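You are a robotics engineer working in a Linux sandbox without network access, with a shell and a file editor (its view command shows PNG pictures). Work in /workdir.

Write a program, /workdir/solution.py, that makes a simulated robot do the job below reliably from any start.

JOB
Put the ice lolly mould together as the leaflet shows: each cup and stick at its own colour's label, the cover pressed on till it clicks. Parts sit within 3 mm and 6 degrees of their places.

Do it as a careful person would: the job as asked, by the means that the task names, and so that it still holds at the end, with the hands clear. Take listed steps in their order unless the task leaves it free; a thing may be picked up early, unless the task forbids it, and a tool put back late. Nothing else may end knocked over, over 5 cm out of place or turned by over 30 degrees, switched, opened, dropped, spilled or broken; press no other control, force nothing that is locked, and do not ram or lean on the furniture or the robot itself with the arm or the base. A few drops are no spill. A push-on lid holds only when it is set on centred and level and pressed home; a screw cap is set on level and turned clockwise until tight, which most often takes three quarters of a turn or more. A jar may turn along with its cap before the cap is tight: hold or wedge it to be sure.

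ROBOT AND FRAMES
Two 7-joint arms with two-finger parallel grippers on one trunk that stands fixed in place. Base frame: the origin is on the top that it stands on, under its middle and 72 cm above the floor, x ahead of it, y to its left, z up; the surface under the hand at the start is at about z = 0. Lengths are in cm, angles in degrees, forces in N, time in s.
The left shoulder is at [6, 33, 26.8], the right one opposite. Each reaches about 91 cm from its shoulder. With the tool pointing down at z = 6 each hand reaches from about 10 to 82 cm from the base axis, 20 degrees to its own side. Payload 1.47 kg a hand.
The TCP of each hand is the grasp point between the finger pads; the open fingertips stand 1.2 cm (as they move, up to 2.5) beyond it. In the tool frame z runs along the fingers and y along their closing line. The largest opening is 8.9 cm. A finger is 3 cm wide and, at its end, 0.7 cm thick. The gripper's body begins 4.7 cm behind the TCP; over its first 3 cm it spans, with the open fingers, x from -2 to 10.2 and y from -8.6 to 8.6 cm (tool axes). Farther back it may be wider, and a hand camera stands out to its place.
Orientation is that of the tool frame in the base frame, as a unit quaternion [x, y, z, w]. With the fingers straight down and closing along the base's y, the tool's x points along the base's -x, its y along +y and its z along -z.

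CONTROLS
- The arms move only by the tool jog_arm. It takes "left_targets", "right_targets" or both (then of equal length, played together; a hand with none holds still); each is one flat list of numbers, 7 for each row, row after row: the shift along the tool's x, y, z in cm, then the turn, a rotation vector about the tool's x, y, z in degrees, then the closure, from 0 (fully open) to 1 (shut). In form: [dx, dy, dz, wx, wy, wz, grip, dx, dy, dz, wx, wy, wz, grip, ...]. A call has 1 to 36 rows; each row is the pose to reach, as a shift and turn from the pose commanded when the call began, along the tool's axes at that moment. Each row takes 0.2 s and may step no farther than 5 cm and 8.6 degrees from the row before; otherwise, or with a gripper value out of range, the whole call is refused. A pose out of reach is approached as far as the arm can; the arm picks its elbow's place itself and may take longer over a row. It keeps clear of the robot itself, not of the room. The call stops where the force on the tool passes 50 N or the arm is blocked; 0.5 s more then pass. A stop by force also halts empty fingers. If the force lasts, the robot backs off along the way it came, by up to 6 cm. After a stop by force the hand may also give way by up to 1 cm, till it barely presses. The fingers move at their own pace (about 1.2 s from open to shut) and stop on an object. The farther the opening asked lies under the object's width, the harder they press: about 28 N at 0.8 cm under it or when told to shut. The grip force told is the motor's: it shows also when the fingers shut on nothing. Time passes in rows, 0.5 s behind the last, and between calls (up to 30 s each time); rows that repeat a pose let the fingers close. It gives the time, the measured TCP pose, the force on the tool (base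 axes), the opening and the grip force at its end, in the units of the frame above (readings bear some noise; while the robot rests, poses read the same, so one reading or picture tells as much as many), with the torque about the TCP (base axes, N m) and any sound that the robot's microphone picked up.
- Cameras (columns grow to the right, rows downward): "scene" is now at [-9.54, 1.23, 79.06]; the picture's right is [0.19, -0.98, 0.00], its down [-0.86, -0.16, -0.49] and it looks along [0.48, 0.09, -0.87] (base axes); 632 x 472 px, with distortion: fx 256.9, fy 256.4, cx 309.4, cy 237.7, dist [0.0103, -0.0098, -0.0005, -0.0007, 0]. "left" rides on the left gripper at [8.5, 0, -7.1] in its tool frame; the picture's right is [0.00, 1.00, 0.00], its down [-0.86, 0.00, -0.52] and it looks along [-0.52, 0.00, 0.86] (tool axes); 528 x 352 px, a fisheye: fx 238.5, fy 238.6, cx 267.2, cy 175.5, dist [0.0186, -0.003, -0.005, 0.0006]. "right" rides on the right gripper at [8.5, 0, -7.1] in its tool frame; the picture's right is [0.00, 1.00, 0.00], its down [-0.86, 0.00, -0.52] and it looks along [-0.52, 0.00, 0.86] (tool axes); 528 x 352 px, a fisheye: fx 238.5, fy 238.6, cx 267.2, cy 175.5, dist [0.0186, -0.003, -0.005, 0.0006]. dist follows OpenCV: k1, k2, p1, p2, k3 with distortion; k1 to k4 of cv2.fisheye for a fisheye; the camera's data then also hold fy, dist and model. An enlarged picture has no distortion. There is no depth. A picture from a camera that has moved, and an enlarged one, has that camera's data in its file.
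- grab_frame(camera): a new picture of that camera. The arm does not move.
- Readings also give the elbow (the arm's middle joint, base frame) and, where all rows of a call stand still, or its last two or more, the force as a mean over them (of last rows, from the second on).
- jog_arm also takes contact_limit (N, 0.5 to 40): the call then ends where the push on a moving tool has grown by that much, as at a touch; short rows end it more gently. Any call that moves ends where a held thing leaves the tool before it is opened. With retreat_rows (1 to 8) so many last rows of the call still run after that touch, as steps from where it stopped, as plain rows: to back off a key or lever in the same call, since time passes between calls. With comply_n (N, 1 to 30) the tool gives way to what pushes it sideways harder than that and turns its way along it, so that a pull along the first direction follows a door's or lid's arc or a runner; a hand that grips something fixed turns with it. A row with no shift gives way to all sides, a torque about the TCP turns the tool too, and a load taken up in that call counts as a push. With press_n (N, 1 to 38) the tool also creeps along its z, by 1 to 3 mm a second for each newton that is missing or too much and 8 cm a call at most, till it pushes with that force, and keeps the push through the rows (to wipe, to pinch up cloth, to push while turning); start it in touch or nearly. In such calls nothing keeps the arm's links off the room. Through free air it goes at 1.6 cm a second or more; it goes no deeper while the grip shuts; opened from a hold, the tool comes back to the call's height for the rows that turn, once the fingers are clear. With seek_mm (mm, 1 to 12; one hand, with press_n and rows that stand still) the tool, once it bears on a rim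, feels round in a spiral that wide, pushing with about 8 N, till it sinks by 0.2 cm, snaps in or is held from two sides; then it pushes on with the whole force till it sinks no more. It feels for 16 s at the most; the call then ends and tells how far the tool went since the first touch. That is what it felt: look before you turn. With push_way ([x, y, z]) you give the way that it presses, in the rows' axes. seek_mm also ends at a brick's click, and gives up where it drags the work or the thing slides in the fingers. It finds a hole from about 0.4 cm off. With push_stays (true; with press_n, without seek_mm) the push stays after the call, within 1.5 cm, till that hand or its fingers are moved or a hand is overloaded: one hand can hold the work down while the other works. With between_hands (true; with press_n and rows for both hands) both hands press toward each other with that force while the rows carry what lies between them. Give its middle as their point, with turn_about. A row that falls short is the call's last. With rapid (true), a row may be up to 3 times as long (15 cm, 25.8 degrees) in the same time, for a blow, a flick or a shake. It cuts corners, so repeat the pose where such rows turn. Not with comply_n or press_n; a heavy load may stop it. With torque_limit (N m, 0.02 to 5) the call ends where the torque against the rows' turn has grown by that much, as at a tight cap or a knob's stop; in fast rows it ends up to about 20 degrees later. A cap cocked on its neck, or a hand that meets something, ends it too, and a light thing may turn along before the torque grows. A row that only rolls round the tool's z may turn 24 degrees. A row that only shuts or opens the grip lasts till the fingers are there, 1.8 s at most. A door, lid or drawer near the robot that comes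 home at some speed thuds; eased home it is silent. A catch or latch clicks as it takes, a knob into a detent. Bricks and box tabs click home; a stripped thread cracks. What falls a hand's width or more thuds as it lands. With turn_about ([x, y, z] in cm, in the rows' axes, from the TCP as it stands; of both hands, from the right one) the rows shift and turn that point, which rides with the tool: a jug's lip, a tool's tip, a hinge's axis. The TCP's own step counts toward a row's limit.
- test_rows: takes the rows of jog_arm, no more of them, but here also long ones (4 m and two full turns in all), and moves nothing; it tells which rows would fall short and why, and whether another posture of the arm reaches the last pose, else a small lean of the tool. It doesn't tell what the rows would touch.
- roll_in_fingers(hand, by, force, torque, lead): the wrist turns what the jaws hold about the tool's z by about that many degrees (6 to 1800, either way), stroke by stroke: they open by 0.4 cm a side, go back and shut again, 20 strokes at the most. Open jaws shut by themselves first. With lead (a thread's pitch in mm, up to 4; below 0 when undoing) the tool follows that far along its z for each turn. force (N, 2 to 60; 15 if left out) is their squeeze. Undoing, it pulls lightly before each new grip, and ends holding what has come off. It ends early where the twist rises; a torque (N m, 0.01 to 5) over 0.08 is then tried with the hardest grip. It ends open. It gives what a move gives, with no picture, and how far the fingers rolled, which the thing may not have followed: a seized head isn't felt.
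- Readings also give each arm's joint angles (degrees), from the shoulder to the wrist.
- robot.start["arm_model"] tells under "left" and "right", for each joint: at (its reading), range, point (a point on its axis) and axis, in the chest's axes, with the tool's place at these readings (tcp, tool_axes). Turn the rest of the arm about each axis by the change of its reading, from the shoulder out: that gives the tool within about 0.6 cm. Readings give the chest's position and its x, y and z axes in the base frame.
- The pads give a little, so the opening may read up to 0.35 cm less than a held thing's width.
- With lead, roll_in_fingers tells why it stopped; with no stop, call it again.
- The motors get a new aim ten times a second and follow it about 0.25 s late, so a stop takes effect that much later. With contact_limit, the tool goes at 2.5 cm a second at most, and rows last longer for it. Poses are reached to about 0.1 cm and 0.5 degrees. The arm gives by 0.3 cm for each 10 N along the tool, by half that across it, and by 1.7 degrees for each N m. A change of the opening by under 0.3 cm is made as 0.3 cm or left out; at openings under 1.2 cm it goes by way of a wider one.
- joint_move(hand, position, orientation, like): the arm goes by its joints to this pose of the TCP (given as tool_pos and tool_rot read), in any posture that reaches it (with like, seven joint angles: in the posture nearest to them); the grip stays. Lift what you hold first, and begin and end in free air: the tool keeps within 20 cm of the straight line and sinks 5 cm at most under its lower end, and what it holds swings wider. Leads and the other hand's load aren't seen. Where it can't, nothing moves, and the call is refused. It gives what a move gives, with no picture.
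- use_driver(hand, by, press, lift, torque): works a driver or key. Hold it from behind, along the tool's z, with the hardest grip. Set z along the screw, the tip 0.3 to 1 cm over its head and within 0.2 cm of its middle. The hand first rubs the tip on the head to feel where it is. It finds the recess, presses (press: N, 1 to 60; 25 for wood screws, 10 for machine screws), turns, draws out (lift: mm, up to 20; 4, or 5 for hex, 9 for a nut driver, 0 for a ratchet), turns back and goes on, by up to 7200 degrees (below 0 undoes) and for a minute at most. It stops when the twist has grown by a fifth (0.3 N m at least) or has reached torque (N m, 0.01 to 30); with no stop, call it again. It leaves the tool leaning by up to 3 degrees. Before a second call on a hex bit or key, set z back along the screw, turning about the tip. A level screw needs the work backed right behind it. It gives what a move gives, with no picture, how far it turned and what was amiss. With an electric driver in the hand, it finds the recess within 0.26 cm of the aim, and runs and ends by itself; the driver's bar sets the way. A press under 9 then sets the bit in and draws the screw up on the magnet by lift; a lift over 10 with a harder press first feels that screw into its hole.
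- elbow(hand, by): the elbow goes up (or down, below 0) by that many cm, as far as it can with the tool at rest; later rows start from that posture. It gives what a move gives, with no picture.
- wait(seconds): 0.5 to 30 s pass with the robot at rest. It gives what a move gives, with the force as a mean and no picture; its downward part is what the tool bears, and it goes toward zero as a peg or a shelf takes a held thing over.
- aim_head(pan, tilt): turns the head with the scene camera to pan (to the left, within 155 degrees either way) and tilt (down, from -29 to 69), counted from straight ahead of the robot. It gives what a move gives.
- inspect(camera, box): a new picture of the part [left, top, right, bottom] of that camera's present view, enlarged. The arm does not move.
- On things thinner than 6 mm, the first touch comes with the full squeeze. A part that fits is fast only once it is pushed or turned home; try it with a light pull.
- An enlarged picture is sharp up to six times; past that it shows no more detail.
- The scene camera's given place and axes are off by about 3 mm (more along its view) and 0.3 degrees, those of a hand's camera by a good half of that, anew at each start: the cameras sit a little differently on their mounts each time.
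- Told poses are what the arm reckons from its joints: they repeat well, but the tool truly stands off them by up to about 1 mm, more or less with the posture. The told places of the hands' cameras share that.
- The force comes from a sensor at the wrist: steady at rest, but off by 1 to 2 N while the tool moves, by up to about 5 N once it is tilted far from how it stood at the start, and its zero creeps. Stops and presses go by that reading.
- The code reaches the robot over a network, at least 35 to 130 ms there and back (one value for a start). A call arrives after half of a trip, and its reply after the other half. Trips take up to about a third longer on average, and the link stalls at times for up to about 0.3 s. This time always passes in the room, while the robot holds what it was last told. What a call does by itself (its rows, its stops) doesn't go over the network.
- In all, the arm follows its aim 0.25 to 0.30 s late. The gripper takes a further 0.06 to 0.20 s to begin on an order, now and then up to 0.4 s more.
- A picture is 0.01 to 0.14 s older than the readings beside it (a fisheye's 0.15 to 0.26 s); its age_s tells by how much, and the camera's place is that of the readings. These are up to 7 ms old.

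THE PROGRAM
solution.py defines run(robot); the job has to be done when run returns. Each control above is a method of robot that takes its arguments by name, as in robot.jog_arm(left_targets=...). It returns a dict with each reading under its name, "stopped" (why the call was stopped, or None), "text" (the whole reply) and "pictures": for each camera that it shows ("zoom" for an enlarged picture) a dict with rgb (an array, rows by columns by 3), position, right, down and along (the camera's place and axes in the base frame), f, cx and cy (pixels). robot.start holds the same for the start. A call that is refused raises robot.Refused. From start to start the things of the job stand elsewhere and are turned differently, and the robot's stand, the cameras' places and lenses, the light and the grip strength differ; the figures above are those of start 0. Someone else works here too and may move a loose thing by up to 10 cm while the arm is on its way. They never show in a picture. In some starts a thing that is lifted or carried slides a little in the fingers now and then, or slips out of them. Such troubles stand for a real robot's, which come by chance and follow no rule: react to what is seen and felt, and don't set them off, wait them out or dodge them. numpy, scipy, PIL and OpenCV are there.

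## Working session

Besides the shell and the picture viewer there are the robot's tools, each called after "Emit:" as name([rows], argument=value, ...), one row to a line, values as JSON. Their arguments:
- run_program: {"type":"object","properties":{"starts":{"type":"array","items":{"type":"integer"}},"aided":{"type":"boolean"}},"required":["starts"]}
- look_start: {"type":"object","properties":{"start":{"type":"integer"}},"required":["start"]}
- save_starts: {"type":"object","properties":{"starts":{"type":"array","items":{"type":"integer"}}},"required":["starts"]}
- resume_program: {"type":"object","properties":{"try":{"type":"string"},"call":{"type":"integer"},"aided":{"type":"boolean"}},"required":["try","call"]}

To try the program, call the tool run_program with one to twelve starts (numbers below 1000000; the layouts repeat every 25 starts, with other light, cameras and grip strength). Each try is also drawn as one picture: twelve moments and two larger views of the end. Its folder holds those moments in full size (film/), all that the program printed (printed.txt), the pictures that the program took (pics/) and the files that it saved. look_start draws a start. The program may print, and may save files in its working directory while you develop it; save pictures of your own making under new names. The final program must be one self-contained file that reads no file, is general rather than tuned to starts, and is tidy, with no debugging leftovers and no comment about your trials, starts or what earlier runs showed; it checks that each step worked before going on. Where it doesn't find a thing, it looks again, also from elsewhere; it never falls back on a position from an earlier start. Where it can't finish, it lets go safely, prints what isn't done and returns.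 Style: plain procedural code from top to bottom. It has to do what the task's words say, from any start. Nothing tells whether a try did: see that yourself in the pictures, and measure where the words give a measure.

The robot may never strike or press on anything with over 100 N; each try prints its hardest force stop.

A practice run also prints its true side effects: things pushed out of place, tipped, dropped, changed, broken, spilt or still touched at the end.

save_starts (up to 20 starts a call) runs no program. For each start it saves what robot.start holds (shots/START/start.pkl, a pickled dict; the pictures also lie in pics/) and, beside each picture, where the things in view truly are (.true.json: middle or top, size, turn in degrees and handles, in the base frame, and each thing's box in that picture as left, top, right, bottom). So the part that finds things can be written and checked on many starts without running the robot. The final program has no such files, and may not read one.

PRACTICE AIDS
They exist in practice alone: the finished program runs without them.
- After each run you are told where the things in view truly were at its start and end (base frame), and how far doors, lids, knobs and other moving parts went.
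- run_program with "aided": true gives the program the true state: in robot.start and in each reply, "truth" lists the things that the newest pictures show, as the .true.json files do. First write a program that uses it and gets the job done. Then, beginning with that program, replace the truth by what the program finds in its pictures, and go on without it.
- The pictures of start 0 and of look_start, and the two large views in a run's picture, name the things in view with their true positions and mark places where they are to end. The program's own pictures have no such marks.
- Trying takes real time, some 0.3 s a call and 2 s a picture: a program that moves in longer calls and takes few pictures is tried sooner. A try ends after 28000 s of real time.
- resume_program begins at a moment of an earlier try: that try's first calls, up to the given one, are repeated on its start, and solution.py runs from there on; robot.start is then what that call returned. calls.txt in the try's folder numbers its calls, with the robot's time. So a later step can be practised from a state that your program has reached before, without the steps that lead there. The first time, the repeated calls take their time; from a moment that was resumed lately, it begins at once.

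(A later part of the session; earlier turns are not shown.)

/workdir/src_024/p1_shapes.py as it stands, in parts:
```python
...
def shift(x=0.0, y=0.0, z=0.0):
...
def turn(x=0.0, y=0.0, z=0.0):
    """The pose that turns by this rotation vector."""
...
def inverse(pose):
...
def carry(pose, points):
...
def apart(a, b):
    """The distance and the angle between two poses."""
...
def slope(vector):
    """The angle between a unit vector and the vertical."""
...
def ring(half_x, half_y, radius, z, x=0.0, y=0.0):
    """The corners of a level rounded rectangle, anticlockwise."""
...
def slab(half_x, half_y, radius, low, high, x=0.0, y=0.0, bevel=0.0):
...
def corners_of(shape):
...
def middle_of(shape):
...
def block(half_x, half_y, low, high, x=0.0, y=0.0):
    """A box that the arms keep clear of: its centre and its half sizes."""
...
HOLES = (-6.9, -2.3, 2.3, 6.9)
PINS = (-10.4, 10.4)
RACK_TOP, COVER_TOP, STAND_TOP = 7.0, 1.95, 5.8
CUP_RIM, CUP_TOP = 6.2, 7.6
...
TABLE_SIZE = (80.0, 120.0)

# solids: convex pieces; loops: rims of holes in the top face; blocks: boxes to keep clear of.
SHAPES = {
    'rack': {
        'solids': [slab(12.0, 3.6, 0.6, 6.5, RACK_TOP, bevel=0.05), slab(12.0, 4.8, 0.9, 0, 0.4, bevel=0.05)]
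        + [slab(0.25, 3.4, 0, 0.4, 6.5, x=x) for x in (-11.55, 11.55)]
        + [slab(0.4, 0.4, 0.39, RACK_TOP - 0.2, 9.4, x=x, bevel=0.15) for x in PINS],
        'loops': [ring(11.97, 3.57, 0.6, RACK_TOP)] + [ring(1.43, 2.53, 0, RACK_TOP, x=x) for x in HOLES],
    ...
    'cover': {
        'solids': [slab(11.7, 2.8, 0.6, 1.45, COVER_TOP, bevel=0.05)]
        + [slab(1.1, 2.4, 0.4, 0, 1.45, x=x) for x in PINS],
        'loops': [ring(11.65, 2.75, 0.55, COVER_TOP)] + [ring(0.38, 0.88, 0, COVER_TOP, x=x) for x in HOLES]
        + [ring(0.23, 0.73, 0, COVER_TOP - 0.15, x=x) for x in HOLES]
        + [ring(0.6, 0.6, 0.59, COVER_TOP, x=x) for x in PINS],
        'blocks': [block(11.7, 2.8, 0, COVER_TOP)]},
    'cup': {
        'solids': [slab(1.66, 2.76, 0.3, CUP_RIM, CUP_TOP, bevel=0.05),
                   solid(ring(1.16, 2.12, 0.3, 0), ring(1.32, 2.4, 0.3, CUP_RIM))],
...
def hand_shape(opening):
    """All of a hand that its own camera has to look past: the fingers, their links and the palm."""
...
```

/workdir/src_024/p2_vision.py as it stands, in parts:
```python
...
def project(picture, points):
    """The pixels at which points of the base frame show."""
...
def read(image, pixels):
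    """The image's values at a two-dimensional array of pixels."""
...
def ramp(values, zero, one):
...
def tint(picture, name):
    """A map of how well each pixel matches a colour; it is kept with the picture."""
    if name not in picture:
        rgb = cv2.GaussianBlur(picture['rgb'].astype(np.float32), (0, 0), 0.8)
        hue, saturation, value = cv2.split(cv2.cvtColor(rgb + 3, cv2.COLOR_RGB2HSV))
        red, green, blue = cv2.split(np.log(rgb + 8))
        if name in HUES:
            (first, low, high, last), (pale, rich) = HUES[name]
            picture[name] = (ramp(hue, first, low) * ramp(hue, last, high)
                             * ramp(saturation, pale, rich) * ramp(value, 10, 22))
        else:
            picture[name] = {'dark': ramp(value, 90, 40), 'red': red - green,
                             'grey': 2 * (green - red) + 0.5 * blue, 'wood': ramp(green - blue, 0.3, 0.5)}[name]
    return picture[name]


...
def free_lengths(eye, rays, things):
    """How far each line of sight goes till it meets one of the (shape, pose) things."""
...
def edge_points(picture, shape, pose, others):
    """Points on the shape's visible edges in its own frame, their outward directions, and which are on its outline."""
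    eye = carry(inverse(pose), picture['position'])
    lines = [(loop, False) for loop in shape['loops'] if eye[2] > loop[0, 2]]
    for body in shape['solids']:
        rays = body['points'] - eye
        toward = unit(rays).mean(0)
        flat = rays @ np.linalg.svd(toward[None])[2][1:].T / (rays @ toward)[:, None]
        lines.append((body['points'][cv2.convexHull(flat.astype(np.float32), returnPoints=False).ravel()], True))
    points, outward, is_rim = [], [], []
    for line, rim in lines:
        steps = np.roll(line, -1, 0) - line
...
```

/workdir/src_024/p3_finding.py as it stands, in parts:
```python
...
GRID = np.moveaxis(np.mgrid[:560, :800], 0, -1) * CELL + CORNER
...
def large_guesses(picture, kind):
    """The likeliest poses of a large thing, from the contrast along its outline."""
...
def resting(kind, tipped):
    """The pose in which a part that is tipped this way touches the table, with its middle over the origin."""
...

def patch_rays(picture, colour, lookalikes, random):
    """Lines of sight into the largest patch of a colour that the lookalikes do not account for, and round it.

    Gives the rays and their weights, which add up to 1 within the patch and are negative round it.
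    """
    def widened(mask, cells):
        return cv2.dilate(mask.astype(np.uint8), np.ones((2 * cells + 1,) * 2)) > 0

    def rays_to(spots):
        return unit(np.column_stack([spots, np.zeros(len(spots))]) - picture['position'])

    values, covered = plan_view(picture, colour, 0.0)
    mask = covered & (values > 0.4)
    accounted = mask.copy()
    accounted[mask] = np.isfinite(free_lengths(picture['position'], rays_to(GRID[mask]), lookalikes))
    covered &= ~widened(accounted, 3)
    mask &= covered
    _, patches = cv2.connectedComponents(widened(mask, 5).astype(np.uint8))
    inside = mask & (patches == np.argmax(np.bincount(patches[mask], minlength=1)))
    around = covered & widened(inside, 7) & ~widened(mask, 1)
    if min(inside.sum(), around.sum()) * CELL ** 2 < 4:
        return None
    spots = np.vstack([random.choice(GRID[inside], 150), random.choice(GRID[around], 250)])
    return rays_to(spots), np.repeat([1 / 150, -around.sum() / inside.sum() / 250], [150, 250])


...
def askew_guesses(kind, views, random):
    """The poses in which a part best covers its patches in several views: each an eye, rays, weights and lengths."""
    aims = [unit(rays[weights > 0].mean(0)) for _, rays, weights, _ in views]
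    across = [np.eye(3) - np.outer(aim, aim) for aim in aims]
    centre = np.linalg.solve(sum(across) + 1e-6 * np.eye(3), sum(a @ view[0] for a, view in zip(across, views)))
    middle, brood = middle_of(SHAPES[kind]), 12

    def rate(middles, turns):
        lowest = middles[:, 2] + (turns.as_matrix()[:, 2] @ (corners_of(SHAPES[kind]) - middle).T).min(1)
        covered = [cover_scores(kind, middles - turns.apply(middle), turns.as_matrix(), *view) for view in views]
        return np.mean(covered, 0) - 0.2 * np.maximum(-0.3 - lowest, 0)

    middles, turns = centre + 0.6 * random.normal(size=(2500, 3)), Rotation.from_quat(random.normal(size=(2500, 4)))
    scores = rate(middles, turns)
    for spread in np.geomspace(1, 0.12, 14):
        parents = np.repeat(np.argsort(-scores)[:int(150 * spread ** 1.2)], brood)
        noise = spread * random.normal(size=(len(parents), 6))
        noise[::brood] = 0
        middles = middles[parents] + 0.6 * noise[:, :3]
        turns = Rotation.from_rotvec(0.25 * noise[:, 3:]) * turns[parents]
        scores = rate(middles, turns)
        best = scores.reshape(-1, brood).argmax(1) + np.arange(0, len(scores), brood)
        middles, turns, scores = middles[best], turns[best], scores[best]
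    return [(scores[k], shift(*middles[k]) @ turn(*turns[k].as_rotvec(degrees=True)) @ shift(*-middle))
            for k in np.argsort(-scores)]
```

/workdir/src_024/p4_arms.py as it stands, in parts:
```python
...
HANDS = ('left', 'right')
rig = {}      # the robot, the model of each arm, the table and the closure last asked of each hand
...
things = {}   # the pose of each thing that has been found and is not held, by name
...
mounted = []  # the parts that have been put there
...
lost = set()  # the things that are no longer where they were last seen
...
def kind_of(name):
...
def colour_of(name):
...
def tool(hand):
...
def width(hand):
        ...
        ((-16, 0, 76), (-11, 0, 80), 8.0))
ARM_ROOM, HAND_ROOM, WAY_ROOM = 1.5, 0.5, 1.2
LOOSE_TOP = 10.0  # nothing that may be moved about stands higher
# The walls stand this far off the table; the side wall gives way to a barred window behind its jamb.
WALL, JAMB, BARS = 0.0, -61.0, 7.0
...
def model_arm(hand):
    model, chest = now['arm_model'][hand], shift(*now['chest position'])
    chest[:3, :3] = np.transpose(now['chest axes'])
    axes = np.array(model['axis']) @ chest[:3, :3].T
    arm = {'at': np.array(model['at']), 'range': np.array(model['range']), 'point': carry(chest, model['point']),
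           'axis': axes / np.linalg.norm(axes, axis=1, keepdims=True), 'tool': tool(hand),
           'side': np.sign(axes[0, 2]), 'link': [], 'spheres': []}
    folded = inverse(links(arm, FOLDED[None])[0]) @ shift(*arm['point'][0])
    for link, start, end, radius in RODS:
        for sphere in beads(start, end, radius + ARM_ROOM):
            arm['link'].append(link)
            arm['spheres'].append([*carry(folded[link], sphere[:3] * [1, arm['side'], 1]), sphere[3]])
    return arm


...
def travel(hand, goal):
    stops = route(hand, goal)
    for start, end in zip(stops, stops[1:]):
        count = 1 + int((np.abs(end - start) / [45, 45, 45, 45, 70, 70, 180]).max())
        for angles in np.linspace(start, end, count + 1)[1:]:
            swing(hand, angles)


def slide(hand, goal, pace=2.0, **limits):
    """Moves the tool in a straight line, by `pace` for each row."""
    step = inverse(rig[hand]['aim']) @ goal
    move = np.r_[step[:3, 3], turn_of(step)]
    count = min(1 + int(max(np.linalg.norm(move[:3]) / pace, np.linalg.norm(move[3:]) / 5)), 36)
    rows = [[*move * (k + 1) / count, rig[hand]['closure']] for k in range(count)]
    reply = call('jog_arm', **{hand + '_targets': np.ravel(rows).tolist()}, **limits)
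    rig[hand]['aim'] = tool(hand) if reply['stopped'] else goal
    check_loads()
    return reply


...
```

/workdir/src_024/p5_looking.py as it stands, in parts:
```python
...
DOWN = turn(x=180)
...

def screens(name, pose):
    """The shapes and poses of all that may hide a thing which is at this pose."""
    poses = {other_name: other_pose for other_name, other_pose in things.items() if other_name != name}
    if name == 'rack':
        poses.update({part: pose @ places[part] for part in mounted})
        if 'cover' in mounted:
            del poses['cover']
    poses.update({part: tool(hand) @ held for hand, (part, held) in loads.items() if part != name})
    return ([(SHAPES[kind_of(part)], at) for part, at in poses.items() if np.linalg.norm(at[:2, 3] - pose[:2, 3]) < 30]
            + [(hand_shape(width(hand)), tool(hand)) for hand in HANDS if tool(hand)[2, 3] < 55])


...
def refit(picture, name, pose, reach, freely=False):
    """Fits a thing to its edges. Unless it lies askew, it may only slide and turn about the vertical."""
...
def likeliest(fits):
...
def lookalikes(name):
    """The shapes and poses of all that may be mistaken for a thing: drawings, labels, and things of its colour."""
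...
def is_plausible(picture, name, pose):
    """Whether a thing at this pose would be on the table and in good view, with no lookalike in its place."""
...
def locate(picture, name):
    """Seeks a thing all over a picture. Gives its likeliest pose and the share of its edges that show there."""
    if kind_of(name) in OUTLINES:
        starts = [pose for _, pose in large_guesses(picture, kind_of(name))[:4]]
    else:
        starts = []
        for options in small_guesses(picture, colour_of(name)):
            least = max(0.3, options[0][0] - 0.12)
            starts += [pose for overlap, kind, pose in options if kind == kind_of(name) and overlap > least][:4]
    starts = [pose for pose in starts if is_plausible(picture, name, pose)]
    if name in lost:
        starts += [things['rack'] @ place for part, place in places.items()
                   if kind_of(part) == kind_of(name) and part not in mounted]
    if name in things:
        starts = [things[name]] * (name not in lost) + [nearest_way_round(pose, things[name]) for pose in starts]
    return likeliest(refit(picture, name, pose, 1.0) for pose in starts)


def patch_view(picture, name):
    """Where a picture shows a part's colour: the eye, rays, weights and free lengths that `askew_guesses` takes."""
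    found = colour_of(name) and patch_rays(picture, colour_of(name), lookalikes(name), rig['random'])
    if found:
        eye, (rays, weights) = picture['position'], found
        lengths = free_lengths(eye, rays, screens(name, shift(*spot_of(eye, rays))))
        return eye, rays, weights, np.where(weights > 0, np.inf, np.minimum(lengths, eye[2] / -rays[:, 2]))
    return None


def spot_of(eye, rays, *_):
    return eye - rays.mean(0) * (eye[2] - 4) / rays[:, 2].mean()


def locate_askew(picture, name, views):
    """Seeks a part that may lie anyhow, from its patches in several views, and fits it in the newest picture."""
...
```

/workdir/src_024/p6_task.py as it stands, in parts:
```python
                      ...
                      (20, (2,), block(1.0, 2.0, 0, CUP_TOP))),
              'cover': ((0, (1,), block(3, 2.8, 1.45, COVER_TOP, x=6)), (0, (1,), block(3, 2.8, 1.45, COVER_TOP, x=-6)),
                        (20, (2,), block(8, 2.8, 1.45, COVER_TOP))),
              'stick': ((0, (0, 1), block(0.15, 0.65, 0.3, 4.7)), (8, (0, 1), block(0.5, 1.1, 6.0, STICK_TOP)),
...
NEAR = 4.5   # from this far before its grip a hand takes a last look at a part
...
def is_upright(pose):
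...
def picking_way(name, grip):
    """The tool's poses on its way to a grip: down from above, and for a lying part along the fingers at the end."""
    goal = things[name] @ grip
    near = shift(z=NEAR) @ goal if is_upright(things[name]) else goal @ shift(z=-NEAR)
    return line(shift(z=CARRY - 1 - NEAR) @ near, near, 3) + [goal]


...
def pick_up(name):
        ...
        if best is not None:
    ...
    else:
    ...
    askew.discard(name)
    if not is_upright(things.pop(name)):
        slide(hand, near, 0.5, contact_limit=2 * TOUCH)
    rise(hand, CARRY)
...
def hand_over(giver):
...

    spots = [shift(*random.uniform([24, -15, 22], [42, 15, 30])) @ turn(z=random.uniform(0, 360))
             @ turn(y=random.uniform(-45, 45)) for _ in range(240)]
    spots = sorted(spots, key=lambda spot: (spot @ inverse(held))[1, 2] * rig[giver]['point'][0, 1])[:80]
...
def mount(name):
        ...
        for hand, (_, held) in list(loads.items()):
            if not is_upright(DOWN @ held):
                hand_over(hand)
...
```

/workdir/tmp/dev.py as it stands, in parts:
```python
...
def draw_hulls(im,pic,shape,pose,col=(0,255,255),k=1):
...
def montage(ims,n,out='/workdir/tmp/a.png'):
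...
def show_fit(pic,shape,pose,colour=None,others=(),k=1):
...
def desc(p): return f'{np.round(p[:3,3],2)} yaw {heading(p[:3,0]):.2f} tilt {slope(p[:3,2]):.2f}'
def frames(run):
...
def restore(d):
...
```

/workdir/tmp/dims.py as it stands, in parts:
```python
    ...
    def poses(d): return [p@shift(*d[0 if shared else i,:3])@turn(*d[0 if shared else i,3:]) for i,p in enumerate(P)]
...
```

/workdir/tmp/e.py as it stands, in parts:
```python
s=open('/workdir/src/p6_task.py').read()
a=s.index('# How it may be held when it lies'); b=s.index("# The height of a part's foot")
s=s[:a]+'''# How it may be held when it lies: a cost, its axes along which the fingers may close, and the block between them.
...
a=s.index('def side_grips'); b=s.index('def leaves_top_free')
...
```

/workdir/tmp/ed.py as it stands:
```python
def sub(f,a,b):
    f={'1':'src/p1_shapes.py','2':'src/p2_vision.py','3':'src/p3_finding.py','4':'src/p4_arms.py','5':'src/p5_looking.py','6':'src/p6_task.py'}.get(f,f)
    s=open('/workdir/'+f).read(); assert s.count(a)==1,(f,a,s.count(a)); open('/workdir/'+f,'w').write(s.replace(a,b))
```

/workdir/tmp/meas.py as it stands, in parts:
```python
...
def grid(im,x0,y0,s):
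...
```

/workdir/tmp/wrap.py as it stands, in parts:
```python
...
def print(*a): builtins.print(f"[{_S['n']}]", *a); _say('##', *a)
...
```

```bash
cd /workdir && export OMP_NUM_THREADS=1; cat > tmp/v6.py <<'E'
exec(open('tmp/dev.py').read())
F=[d for d in frames('024_start219') if d['n']>=320]
W=[d for d in F if d['camera']!='scene' and d['picture'].get('model')=='fisheye']
ims=[]
for d in [x for x in F if x['camera']=='scene'][1:2]+W[:2]+W[14:16]+[x for x in F if x['camera']=='scene'][-2:-1]:
    print(d['n'],d['camera'],desc(d['truth']['cover']) if 'cover' in d['truth'] else None)
    rgb=cv2.GaussianBlur(d['picture']['rgb'].astype(np.float32),(0,0),.8); h,s,v=cv2.split(cv2.cvtColor(rgb+3,cv2.COLOR_RGB2HSV))
    ims+= [d['picture']['rgb'][:352,:528], np.dstack([ramp(s,.3,.2),ramp(s,.2,.1),ramp(s,.12,.06)])[:352,:528].__mul__(255).astype(np.uint8)]
montage(ims,4); im=cv2.imread('tmp/a.png'); cv2.imwrite('tmp/a.png',cv2.resize(im,None,fx=.8,fy=.8,interpolation=cv2.INTER_AREA))
E
python tmp/v6.py; grep -n -A70 "TEST DROP of the cover" runs/024_start219/log.txt | grep -i "cover\|---" | cut -c1-200
```

```text
324 scene [33.7  -4.91  5.29] yaw 128.00 tilt 31.00
329 right [33.7  -4.91  5.29] yaw 128.00 tilt 31.00
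331 right [33.7  -4.91  5.29] yaw 128.00 tilt 31.00
398 right [33.79 -5.22  5.29] yaw 129.00 tilt 31.00
401 right [33.79 -5.22  5.29] yaw 129.00 tilt 31.00
952 scene [33.9  -5.05  5.17] yaw 131.00 tilt 29.00
669:## Trying again: TEST DROP of the cover at u=0.9.
670---- mount cover
671---- survey cover
682-      locate cover (39.54 -3.54 7.11 yaw 85.5 tilt 0.1) share 0.43 err 5.84 1.38 1.82 ang 52.1 truetilt 31 0.2s
683-      locate cover (39.32 -4.83 7.11 yaw 84.4 tilt 0.1) share 0.27 err 5.63 0.08 1.82 ang 53.0 truetilt 31 0.2s
684-      locate cover (39.33 -4.80 7.11 yaw 83.7 tilt 0.1) share 0.28 err 5.63 0.11 1.82 ang 53.5 truetilt 31 0.2s
697-      locate cover (39.82 -6.26 7.10 yaw 88.5 tilt 0.1) share 0.46 err 6.12 -1.35 1.81 ang 49.8 truetilt 31 0.2s
700-      locate cover (40.15 -3.28 7.09 yaw 84.3 tilt 0.1) share 0.50 err 6.45 1.63 1.81 ang 53.1 truetilt 31 0.5s
703-      locate cover (35.49 -4.67 0.01 yaw -44.5 tilt 0.0) share 0.50 err 1.79 0.24 -5.27 ang 31.9 truetilt 31 0.3s
706-      locate cover (40.39 -4.50 7.14 yaw 83.9 tilt 0.1) share 0.47 err 6.70 0.41 1.85 ang 53.5 truetilt 31 0.2s
709-      locate cover (42.55 -6.11 7.11 yaw 68.1 tilt 0.1) share 0.28 err 8.85 -1.19 1.83 ang 66.8 truetilt 31 0.2s
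716-      locate cover (40.58 -5.31 7.11 yaw 83.7 tilt 0.1) share 0.64 err 6.88 -0.39 1.83 ang 53.6 truetilt 31 0.2s
720-      locate cover (30.28 -2.04 -0.00 yaw 115.9 tilt 0.0) share 0.29 err -3.42 2.87 -5.29 ang 33.2 truetilt 31 0.4s
728-      locate cover (40.58 -5.31 7.11 yaw 83.7 tilt 0.1) share 0.00 err 6.88 -0.39 1.83 ang 53.6 truetilt 31 0.1s
732-      locate cover (40.58 -5.31 7.11 yaw 83.7 tilt 0.1) share 0.00 err 6.88 -0.39 1.83 ang 53.6 truetilt 31 0.1s
```

View /workdir/tmp/a.png

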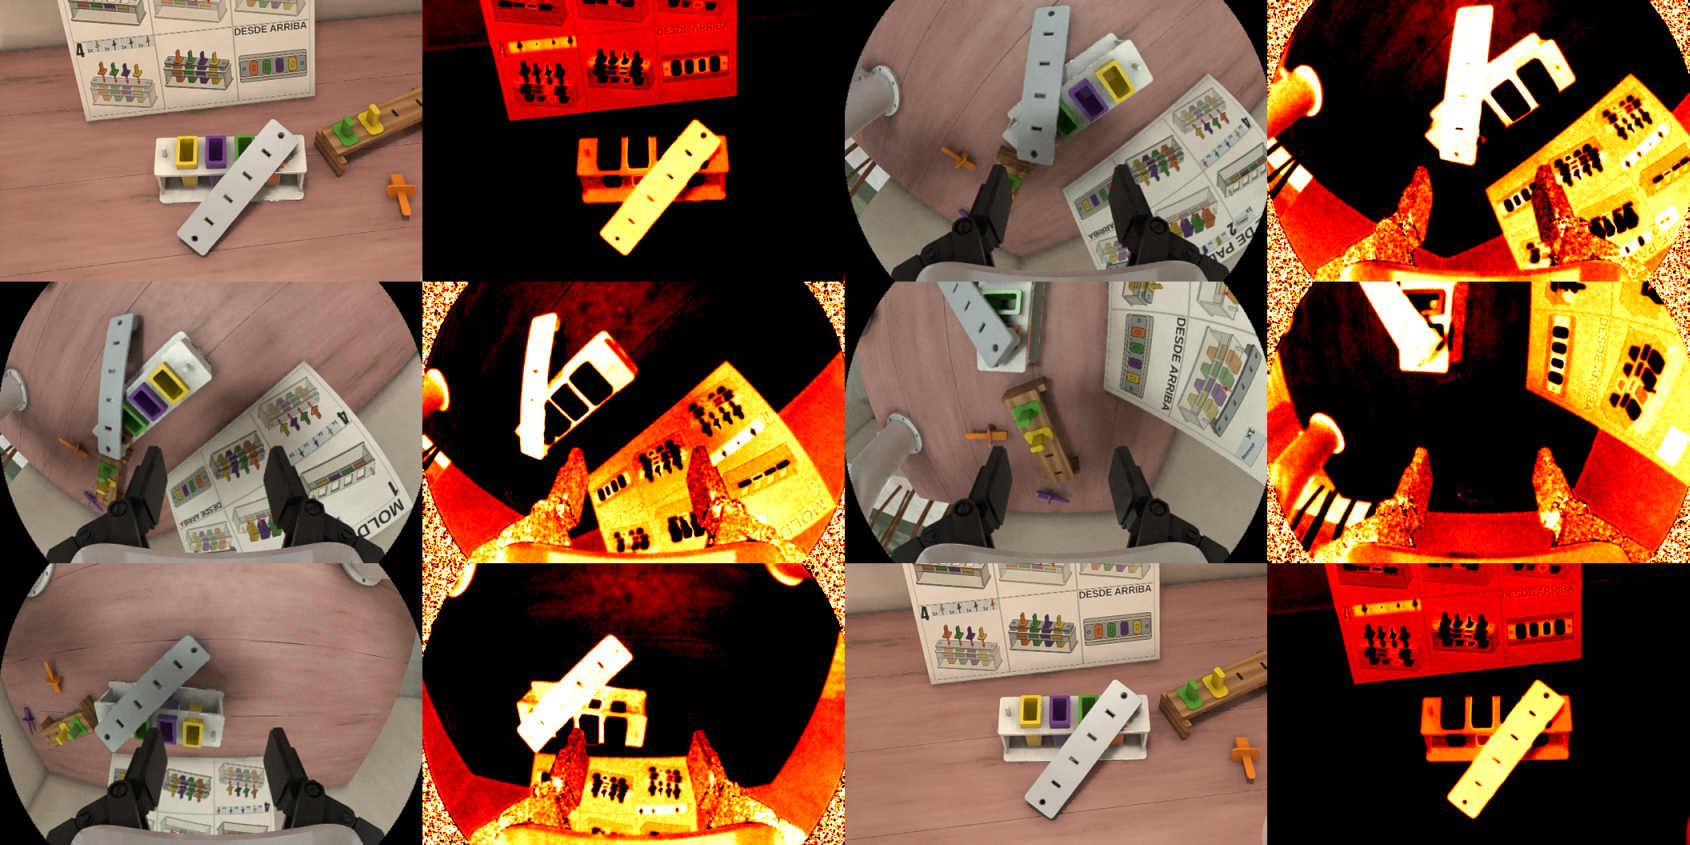

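```bash
cd /workdir && export OMP_NUM_THREADS=1
cat > tmp/e1.py <<'E'
exec(open('tmp/ed.py').read())
sub('1',"# solids: convex pieces; loops: rims of holes in the top face; blocks: boxes to keep clear of.",
"# solids: convex pieces; loops: rims in flat faces, anticlockwise as seen from outside; blocks: boxes to keep clear of.")
sub('1',"""        + [ring(0.6, 0.6, 0.59, COVER_TOP, x=x) for x in PINS],
        'blocks': [block(11.7, 2.8, 0, COVER_TOP)]},""",
"""        + [ring(0.6, 0.6, 0.59, COVER_TOP, x=x) for x in PINS]
        + [ring(0.23, 0.73, 0, COVER_FOOT, x=x)[::-1] for x in HOLES]
        + [ring(*size, 0, x=x)[::-1] for x in PINS for size in ((1.1, 2.4, 0.4), (0.6, 0.6, 0.59))],
        'blocks': [block(11.7, 2.8, COVER_FOOT, COVER_TOP)] + [block(1.1, 2.4, 0, COVER_FOOT, x=x) for x in PINS]},""")
sub('1',"""        'solids': [slab(11.7, 2.8, 0.6, 1.45, COVER_TOP, bevel=0.05)]
        + [slab(1.1, 2.4, 0.4, 0, 1.45, x=x) for x in PINS],""","""        'solids': [slab(11.7, 2.8, 0.6, COVER_FOOT, COVER_TOP, bevel=0.05)]
        + [slab(1.1, 2.4, 0.4, 0, COVER_FOOT, x=x) for x in PINS],""")
sub('1',"RACK_TOP, COVER_TOP, STAND_TOP = 7.0, 1.95, 5.8","RACK_TOP, STAND_TOP = 7.0, 5.8\nCOVER_FOOT, COVER_TOP = 1.45, 1.95")
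sub('2',"""    lines = [(loop, False) for loop in shape['loops'] if eye[2] > loop[0, 2]]""",
"""    lines = [(loop, False) for loop in shape['loops'] if np.linalg.det(loop[:3] - eye) < 0]""")
sub('2',"""{'dark': ramp(value, 90, 40), 'red': red - green,""","""{'dark': ramp(value, 90, 40), 'pale': ramp(saturation, 0.2, 0.1) * ramp(value, 55, 85),
                             'red': red - green,""")
sub('5',"""        starts = [pose for _, pose in large_guesses(picture, kind_of(name))[:4]]
""","""        starts = [pose for _, pose in large_guesses(picture, kind_of(name))[:4]]
        starts += [pose @ resting('cover', DOWN) for pose in starts if name == 'cover']
""")
# motion
sub('4',"""    rig[hand]['aim'] = tool(hand) if reply['stopped'] else goal
""","""    rig[hand]['aim'] = tool(hand) if reply['stopped'] or apart(tool(hand), goal)[0] > 0.5 else goal
""")
sub('4',"[45, 45, 45, 45, 70, 70, 180]","[45, 45, 45, 45, 40, 35, 180]")
sub('4',"""    folded = inverse(links""","""    arm['range'][5, 1] = WRIST_FOLD
    folded = inverse(links""")
sub('4',"""ARM_ROOM, HAND_ROOM, WAY_ROOM = 1.5, 0.5, 1.2
""","""ARM_ROOM, HAND_ROOM, WAY_ROOM = 1.5, 0.5, 1.2
WRIST_FOLD = 146.0  # if the wrist folds farther, the hand's camera may touch the forearm
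""")
sub('6',"""            if not is_upright(DOWN @ held):""","""            if slope((DOWN @ held)[:3, 2]) > 50:""")
sub('6',"""'cover': ((0, (1,), block(3, 2.8, 1.45, COVER_TOP, x=6)), (0, (1,), block(3, 2.8, 1.45, COVER_TOP, x=-6)),
                        (20, (2,), block(8, 2.8, 1.45, COVER_TOP))),""","""'cover': [(0, (1, 2), block(2, 2.8, COVER_FOOT, COVER_TOP, x=x)) for x in (-7, 7)]
              + [(0, (1,), block(1.1, 2.4, 0, COVER_FOOT, x=x)) for x in PINS],""")
sub('6',"""    goal = things[name] @ grip
    near = shift(z=NEAR) @ goal if is_upright(things[name]) else goal @ shift(z=-NEAR)
""","""    goal = things[name] @ grip
    near = things[name] @ shift(z=NEAR) @ grip if is_upright(things[name]) else goal @ shift(z=-NEAR)
""")
sub('6',"""    if not is_upright(things.pop(name)):
""","""    if slope(things.pop(name)[:3, 2]) > 5:
""")
sub('6',"""    spots = [shift(*random.uniform([24, -15, 22], [42, 15, 30])) @ turn(z=random.uniform(0, 360))
             @ turn(y=random.uniform(-45, 45)) for _ in range(240)]""","""    tilt = max(slope((DOWN @ held)[:3, 2]) / 2, 45)
    spots = [shift(*random.uniform([24, -15, 22], [42, 15, 30])) @ turn(z=random.uniform(0, 360))
             @ turn(y=random.uniform(-tilt, tilt)) for _ in range(240)]""")
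E
python tmp/e1.py
cat > tmp/v7.py <<'E'
exec(open('tmp/dev.py').read())
ims=[]
for run,after in (('024_start213',270),('024_start202',330),('024_start206',352)):
    F=[d for d in frames(run) if d['n']>=after][:11]
    for d in F:
        if 'cover' not in d['truth'] or 'cover' not in d['things']: continue
        p=restore(d); t=d['truth']['cover']; lost.add('cover')
        res=[]
        starts=[pose for _, pose in large_guesses(p,'cover')[:4]]
        for rest in (np.eye(4),resting('cover',DOWN)):
            res.append(likeliest(refit(p,'cover',s@rest,1.0) for s in starts if is_plausible(p,'cover',s@rest)))
        print(run[-3:],d['n'],d['camera'],p.get('model'),'true tilt',round(slope(t[:3,2])),[(round(s,2),None if q is None else np.round(carry(q,[0,0,1])-carry(t,[0,0,1]),1)) for q,s in res])
        if slope(t[:3,2])>90 and res[1][0] is not None and d['camera']!='scene' and len(ims)<2: ims.append(show_fit(p,SHAPES['cover'],res[1][0],k=2))
montage(ims,2)
E
python tmp/v7.py
```

```text
213 272 right None true tilt 0 [(0.63, array([ 0.2, -4.7,  0. ])), (0.31, array([ 0.3, -0.2, -0. ]))]
213 275 right fisheye true tilt 0 [(0.88, array([-0.1, -0.1, -0. ])), (0.48, array([-0.1, -0. ,  0. ]))]
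213 278 right None true tilt 0 [(0.63, array([ 0.1, -4.6,  0. ])), (0.27, array([ 0.5, -5.8, -0.1]))]
213 286 scene None true tilt 180 [(0.0, None), (0.0, None)]
213 287 scene None true tilt 180 [(0.68, array([-0.7, -0.1,  0. ])), (0.88, array([ 0. , -0.1, -0. ]))]
213 288 scene None true tilt 180 [(0.68, array([-0.7, -0.1,  0. ])), (0.88, array([ 0., -0.,  0.]))]
213 293 left fisheye true tilt 180 [(0.49, array([-0.1,  0.3,  0. ])), (0.92, array([-0. ,  0.1, -0. ]))]
213 297 scene None true tilt 180 [(0.0, None), (0.0, None)]
213 298 scene None true tilt 180 [(0.66, array([-0.7, -0.1,  0. ])), (0.88, array([ 0. , -0.1,  0. ]))]
213 299 scene None true tilt 180 [(0.7, array([-0.7, -0.1,  0. ])), (0.89, array([ 0., -0.,  0.]))]
213 303 right fisheye true tilt 180 [(0.53, array([-0.3,  0.1,  0. ])), (0.95, array([-0.1, -0.1, -0.1]))]
202 337 scene None true tilt 180 [(0.4, array([  7.4, -11.8,   0. ])), (0.37, array([  7.6, -12. ,  -0. ]))]
202 338 scene None true tilt 180 [(0.75, array([-0.3, -0.5,  0. ])), (0.88, array([ 0.2, -0.3,  0. ]))]
202 339 scene None true tilt 180 [(0.76, array([-0.3, -0.5,  0. ])), (0.88, array([ 0.2, -0.3,  0. ]))]
202 343 right fisheye true tilt 180 [(0.48, array([0.4, 0. , 0. ])), (0.91, array([ 0.2,  0.1, -0.1]))]
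202 346 scene None true tilt 180 [(0.43, array([  7.3, -11.8,   0. ])), (0.39, array([  7.6, -12. ,  -0. ]))]
202 347 scene None true tilt 180 [(0.76, array([-0.3, -0.5,  0. ])), (0.87, array([ 0.2, -0.3,  0. ]))]
202 348 scene None true tilt 180 [(0.75, array([-0.3, -0.5,  0. ])), (0.88, array([ 0.2, -0.3,  0. ]))]
202 353 left fisheye true tilt 180 [(0.52, array([ 2.8, -4.2,  0. ])), (0.89, array([ 0.2, -0.1, -0.1]))]
202 357 scene None true tilt 180 [(0.4, array([  7.4, -11.7,   0. ])), (0.34, array([  7.5, -12. ,  -0. ]))]
202 358 scene None true tilt 180 [(0.75, array([-0.3, -0.5,  0. ])), (0.87, array([ 0.2, -0.3,  0. ]))]
202 359 scene None true tilt 180 [(0.75, array([-0.3, -0.5,  0. ])), (0.86, array([ 0.2, -0.3,  0. ]))]
206 352 left None true tilt 0 [(0.95, array([0.2, 0. , 0. ])), (0.42, array([-0.1,  0.2, -0.1]))]
206 361 scene None true tilt 180 [(0.28, array([ -8.7, -18. ,   0.1])), (0.28, array([ -7.9, -17.6,  -0. ]))]
206 362 scene None true tilt 180 [(0.79, array([-0. ,  0.2,  0. ])), (0.94, array([ 0.5,  0.3, -0. ]))]
206 363 scene None true tilt 180 [(0.72, array([-0.1,  0.2,  0. ])), (0.94, array([ 0.5,  0.3, -0. ]))]
206 368 right fisheye true tilt 180 [(0.45, array([-0.2, -0.2,  0. ])), (0.93, array([ 0., -0., -0.]))]
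206 372 scene None true tilt 180 [(0.34, array([ -8.3, -17.6,   0. ])), (0.33, array([-27.5,  -7. ,  -0. ]))]
206 373 scene None true tilt 180 [(0.79, array([-0. ,  0.2,  0. ])), (0.94, array([ 0.5,  0.3, -0. ]))]
206 374 scene None true tilt 180 [(0.73, array([-0.1,  0.2,  0. ])), (0.94, array([ 0.5,  0.3, -0. ]))]
206 379 left fisheye true tilt 180 [(0.47, array([-0.1, -0.1,  0. ])), (0.95, array([ 0.1,  0. , -0. ]))]
206 383 scene None true tilt 180 [(0.33, array([-27.6,  -7.1,   0.1])), (0.33, array([-27.5,  -7. ,  -0. ]))]
206 384 scene None true tilt 180 [(0.79, array([-0. ,  0.2,  0. ])), (0.94, array([ 0.5,  0.3, -0. ]))]
```

View /workdir/tmp/a.png

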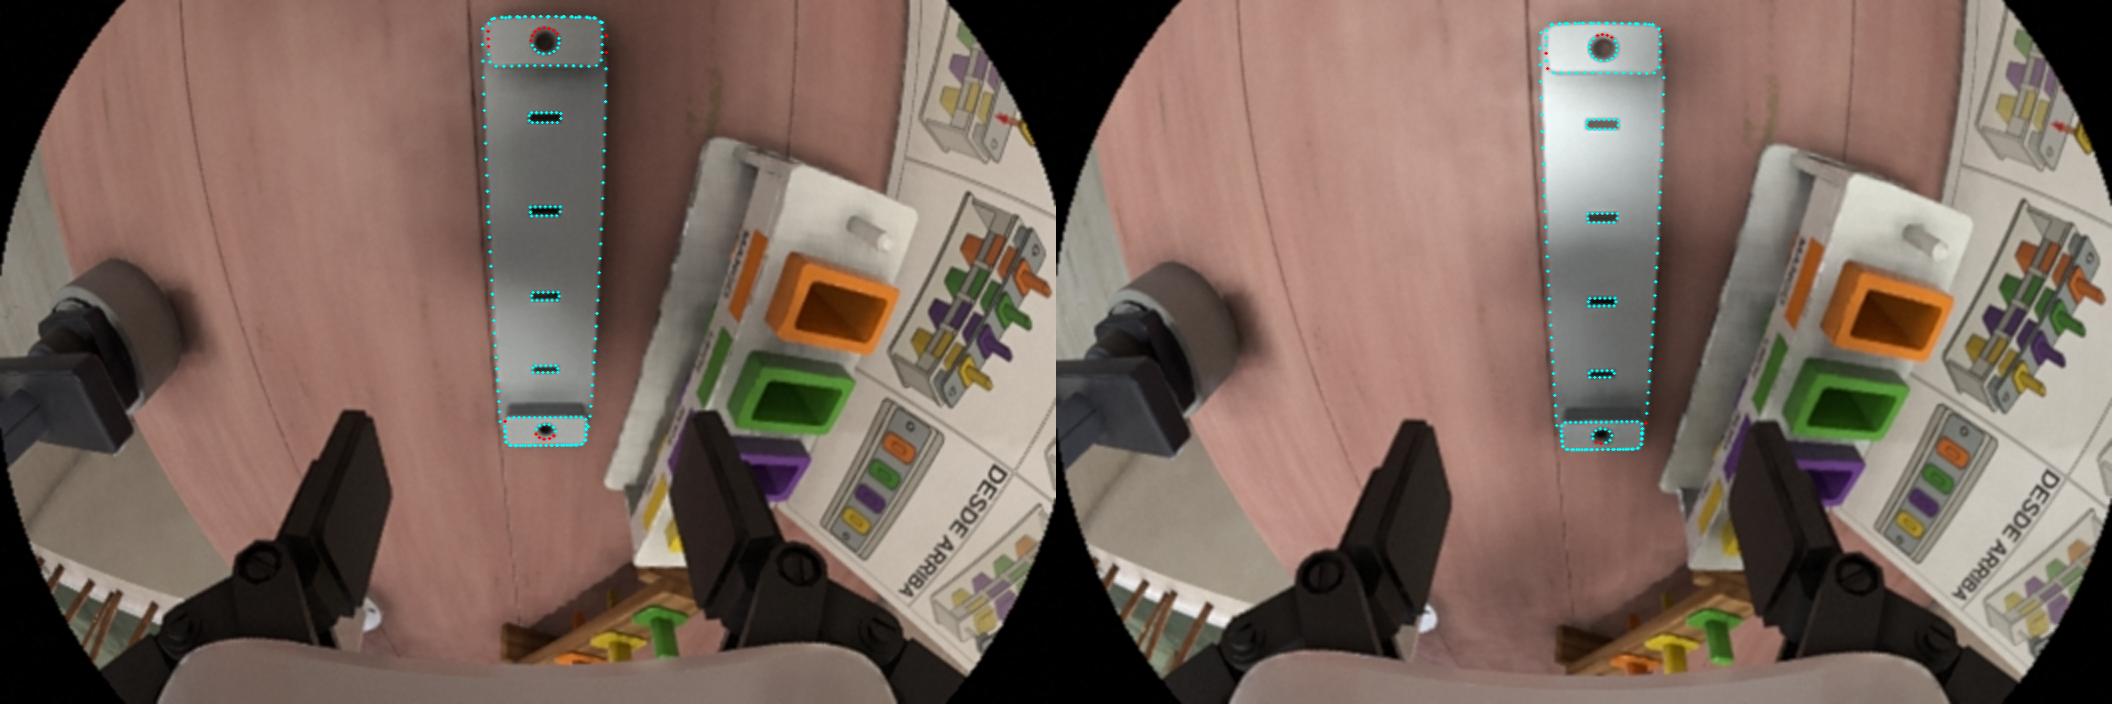

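```bash
cd /workdir && export OMP_NUM_THREADS=1; cat > tmp/e2.py <<'E'
exec(open('tmp/ed.py').read())
sub('1',"((1.1, 2.4, 0.4), (0.6, 0.6, 0.59))","((1.1, 2.4, 0.4), (0.5, 0.5, 0.49))")
sub('3','''def patch_rays(picture, colour, lookalikes, random):
    """Lines of sight into the largest patch of a colour that the lookalikes do not account for, and round it.

    Gives the rays and their weights, which add up to 1 within the patch and are negative round it.
    """''','''def patch_rays(picture, colour, lookalikes, chances, random):
    """Lines of sight into the likeliest patch of a colour that the lookalikes do not account for, and round it.

    `chances` rates each cell of the grid. Gives the rays and their weights, which add up to 1 within the patch
    and are negative round it.
    """''')
sub('3',"""    mask = covered & (values > 0.4)
    accounted = mask.copy()""","""    covered &= chances > 0
    mask = covered & (values > 0.4)
    accounted = mask.copy()""")
sub('3',"np.bincount(patches[mask], minlength=1)","np.bincount(patches[mask], chances[mask], 1)")
sub('5','''    found = colour_of(name) and patch_rays(picture, colour_of(name), lookalikes(name), rig['random'])
    if found:''','''    x, y, _ = np.moveaxis(carry(inverse(rig['table']), np.dstack([GRID, 0 * GRID[..., 0]])), -1, 0)
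    chances = (np.abs(x + TABLE_SIZE[0] / 2) < TABLE_SIZE[0] / 2) & (np.abs(y - TABLE_SIZE[1] / 2) < TABLE_SIZE[1] / 2)
    if name == 'cover':
        chances = chances * np.exp(-np.linalg.norm(GRID - things[name][:2, 3], axis=-1) / 3)
    found = patch_rays(picture, colour_of(name) or 'pale', lookalikes(name) + [(hand_shape(width(hand)), tool(hand)) for hand in HANDS], chances, rig['random'])
    if found:''')
E
python tmp/e2.py
cat > tmp/v8.py <<'E'
exec(open('tmp/dev.py').read())
F=[d for d in frames('024_start219') if d['n']>=320]
slip=F[0]['things']['cover']; print(desc(slip))
views=[];ims=[]
for d in F[1:2]+[d for d in F if d['picture'].get('model')=='fisheye'][:15]:
    p=restore(d); things['cover']=slip; lost.add('cover'); 
    if 'cover' in mounted: mounted.remove('cover')
    t=d['truth'].get('cover')
    t0=time.time(); v=patch_view(p,'cover'); t1=time.time()
    if v is None: print(d['n'],'none'); continue
    im=p['rgb'].copy()
    for px,w in zip(project(p,v[0]+v[1]*30),v[2]): cv2.circle(im,tuple(px.round().astype(int).tolist()),1,(0,255,0) if w>0 else (255,0,0),-1)
    views.append(v)
    if len(views)>1:
        pose,share=locate_askew(p,'cover',views[-3:])
        print(d['n'],round(t1-t0,1),round(time.time()-t1,1),round(share,2),pose is not None and desc(pose),'| true',t is not None and desc(t))
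        if pose is not None: draw_hulls(im,p,SHAPES['cover'],pose)
    ims.append(im[:352,:528])
montage(ims[:12],4); im=cv2.imread('tmp/a.png'); cv2.imwrite('tmp/a.png',cv2.resize(im,None,fx=.8,fy=.8,interpolation=cv2.INTER_AREA))
E
python tmp/v8.py
```

```text
[36.99 -5.21  0.  ] yaw 0.00 tilt 0.00
329 0.1 0.6 0.71 [31.83 -2.18  3.36] yaw -52.29 tilt 29.66 | true [33.7  -4.91  5.29] yaw 128.00 tilt 31.00
331 0.1 0.6 0.57 [31.93 -2.19  3.2 ] yaw -52.10 tilt 29.64 | true [33.7  -4.91  5.29] yaw 128.00 tilt 31.00
333 0.1 0.6 0.39 [33.77 -6.08  3.42] yaw 121.02 tilt 18.91 | true [33.7  -4.91  5.29] yaw 128.00 tilt 31.00
335 0.1 0.4 0.67 [34.1  -5.94  3.73] yaw 125.92 tilt 14.72 | true [33.7  -4.91  5.29] yaw 128.00 tilt 31.00
337 none
343 0.1 0.5 0.91 [31.47 -6.86  4.5 ] yaw 108.14 tilt 137.67 | true [33.7  -4.91  5.29] yaw 128.00 tilt 31.00
346 0.1 0.5 0.22 [31.12 -7.2  -1.88] yaw 128.14 tilt 3.93 | true [33.7  -4.91  5.29] yaw 128.00 tilt 31.00
353 0.0 0.2 0.0 False | true [33.7  -4.91  5.29] yaw 128.00 tilt 31.00
356 0.0 0.2 0.0 False | true [33.7  -4.91  5.29] yaw 128.00 tilt 31.00
363 0.1 0.2 0.0 False | true [33.7  -4.91  5.29] yaw 128.00 tilt 31.00
365 0.1 0.2 0.0 False | true [33.7  -4.91  5.29] yaw 128.00 tilt 31.00
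367 0.1 0.7 0.79 [34.29 -5.26  5.37] yaw 128.30 tilt 30.91 | true [33.7  -4.91  5.29] yaw 128.00 tilt 31.00
394 0.1 0.6 0.82 [34.38 -5.89  4.92] yaw 128.01 tilt 29.44 | true [33.79 -5.22  5.29] yaw 129.00 tilt 31.00
396 0.1 0.6 0.85 [34.01 -5.66  4.65] yaw 127.25 tilt 29.30 | true [33.79 -5.22  5.29] yaw 129.00 tilt 31.00
398 0.1 0.6 0.71 [33.12 -5.44  2.74] yaw 124.53 tilt 20.93 | true [33.79 -5.22  5.29] yaw 129.00 tilt 31.00
```

View /workdir/tmp/a.png

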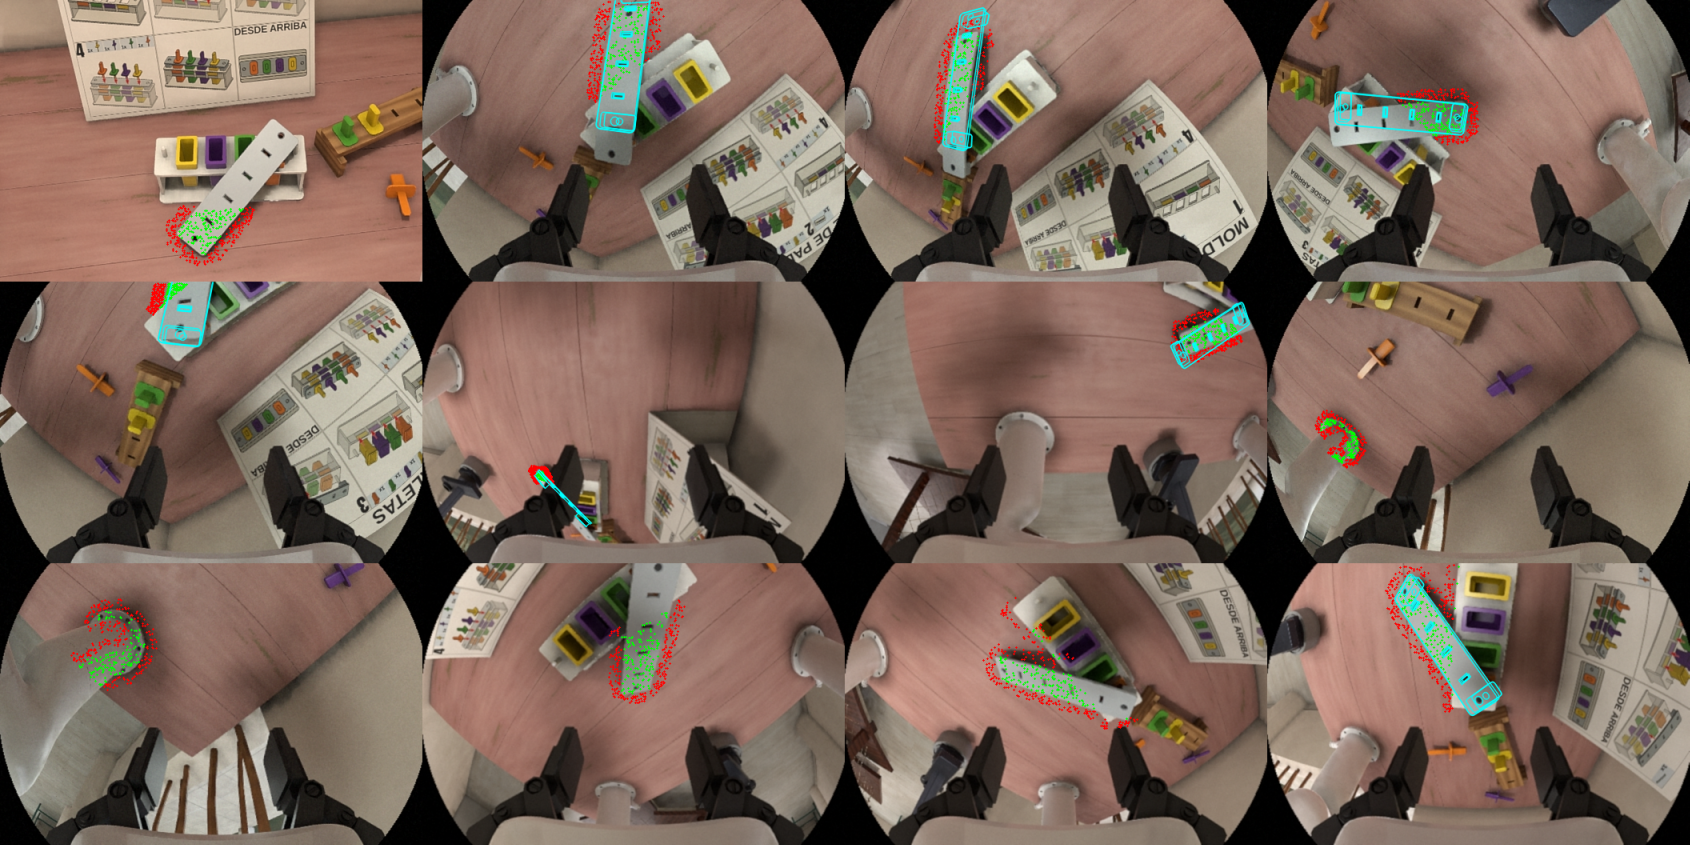

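```bash
cd /workdir && export OMP_NUM_THREADS=1; cat > tmp/e3.py <<'E'
exec(open('tmp/ed.py').read())
s=open('src/p5_looking.py').read()
a=s.index('def patch_view'); b=s.index('def spot_of')
s=s[:a]+'''def patch_view(picture, name, last):
    """Where a picture shows a part's colour: the eye, rays, weights and free lengths that `askew_guesses` takes.

    Much else is as pale as the cover, so that is sought only round the spot where it last was.
    """
    chances = ramp(np.linalg.norm(GRID - last[:2], axis=-1), 25 if name == 'cover' else 1e3, 0) ** 3
    found = patch_rays(picture, colour_of(name) or 'pale', lookalikes(name) + low_hands(), chances, rig['random'])
    if not found:
        return None
    eye, (rays, weights) = picture['position'], found
    lengths = free_lengths(eye, rays, screens(name, shift(*spot_of(eye, rays))))
    return eye, rays, weights, np.where(weights > 0, np.inf, np.minimum(lengths, eye[2] / -rays[:, 2]))


'''+s[b:]
open('src/p5_looking.py','w').write(s)
sub('5','''def screens(name, pose):''','''def low_hands():
    return [(hand_shape(width(hand)), tool(hand)) for hand in HANDS if tool(hand)[2, 3] < 55]


def screens(name, pose):''')
sub('5','''    return ([(SHAPES[kind_of(part)], at) for part, at in poses.items() if np.linalg.norm(at[:2, 3] - pose[:2, 3]) < 30]
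            + [(hand_shape(width(hand)), tool(hand)) for hand in HANDS if tool(hand)[2, 3] < 55])''',
'''    return [(SHAPES[kind_of(part)], at) for part, at in poses.items() if apart(at, pose)[0] < 30] + low_hands()''')
sub('3','''    middles, turns = centre + 0.6 * random.normal(size=(2500, 3)), Rotation.from_quat(random.normal(size=(2500, 4)))
''','''    turns = Rotation.from_quat(random.normal(size=(2500, 4)))
    middles = centre + turns.apply(sizes * random.normal(size=(2500, 3)))
''')
sub('3','''    middle, brood = middle_of(SHAPES[kind]), 12
''','''    middle, brood = middle_of(SHAPES[kind]), 12
    sizes = np.maximum(np.ptp(corners_of(SHAPES[kind]), axis=0) / 3 - 2.4, 0.6)
''')
sub('3','''        middles = middles[parents] + 0.6 * noise[:, :3]
''','''        middles = middles[parents] + turns[parents].apply(np.sqrt(0.6 * sizes) * noise[:, :3])
''')
E
python tmp/e3.py; sed -i "s/patch_view(p,'cover')/patch_view(p,'cover',slip[:3,3])/" tmp/v8.py; python tmp/v8.py
```

```text
[36.99 -5.21  0.  ] yaw 0.00 tilt 0.00
329 0.1 0.6 0.81 [34.41 -5.44  5.16] yaw -52.05 tilt 29.70 | true [33.7  -4.91  5.29] yaw 128.00 tilt 31.00
331 0.1 0.6 0.81 [34.51 -5.45  5.11] yaw -52.41 tilt 30.65 | true [33.7  -4.91  5.29] yaw 128.00 tilt 31.00
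333 0.1 0.7 0.93 [34.44 -5.25  5.22] yaw -51.86 tilt 29.30 | true [33.7  -4.91  5.29] yaw 128.00 tilt 31.00
335 0.1 0.6 0.71 [34.04 -6.13  3.35] yaw -53.36 tilt 15.87 | true [33.7  -4.91  5.29] yaw 128.00 tilt 31.00
337 none
343 0.1 0.5 0.82 [33.27 -6.15  3.34] yaw 113.05 tilt 43.35 | true [33.7  -4.91  5.29] yaw 128.00 tilt 31.00
346 0.0 0.6 0.18 [33.59 -7.21  2.82] yaw 135.57 tilt 157.00 | true [33.7  -4.91  5.29] yaw 128.00 tilt 31.00
353 none
356 none
363 0.1 0.7 0.76 [34.85 -5.18  6.56] yaw -51.36 tilt 37.09 | true [33.7  -4.91  5.29] yaw 128.00 tilt 31.00
365 0.1 0.7 0.82 [34.27 -5.17  5.15] yaw 127.83 tilt 29.88 | true [33.7  -4.91  5.29] yaw 128.00 tilt 31.00
367 0.1 0.7 0.81 [34.27 -5.29  5.28] yaw 128.19 tilt 30.58 | true [33.7  -4.91  5.29] yaw 128.00 tilt 31.00
394 0.1 0.7 0.8 [34.48 -5.77  5.23] yaw -51.57 tilt 30.78 | true [33.79 -5.22  5.29] yaw 129.00 tilt 31.00
396 0.1 0.6 0.85 [34.44 -5.51  5.21] yaw 128.30 tilt 30.43 | true [33.79 -5.22  5.29] yaw 129.00 tilt 31.00
398 0.1 0.6 0.81 [32.56 -5.3   1.77] yaw -56.74 tilt 18.48 | true [33.79 -5.22  5.29] yaw 129.00 tilt 31.00
```

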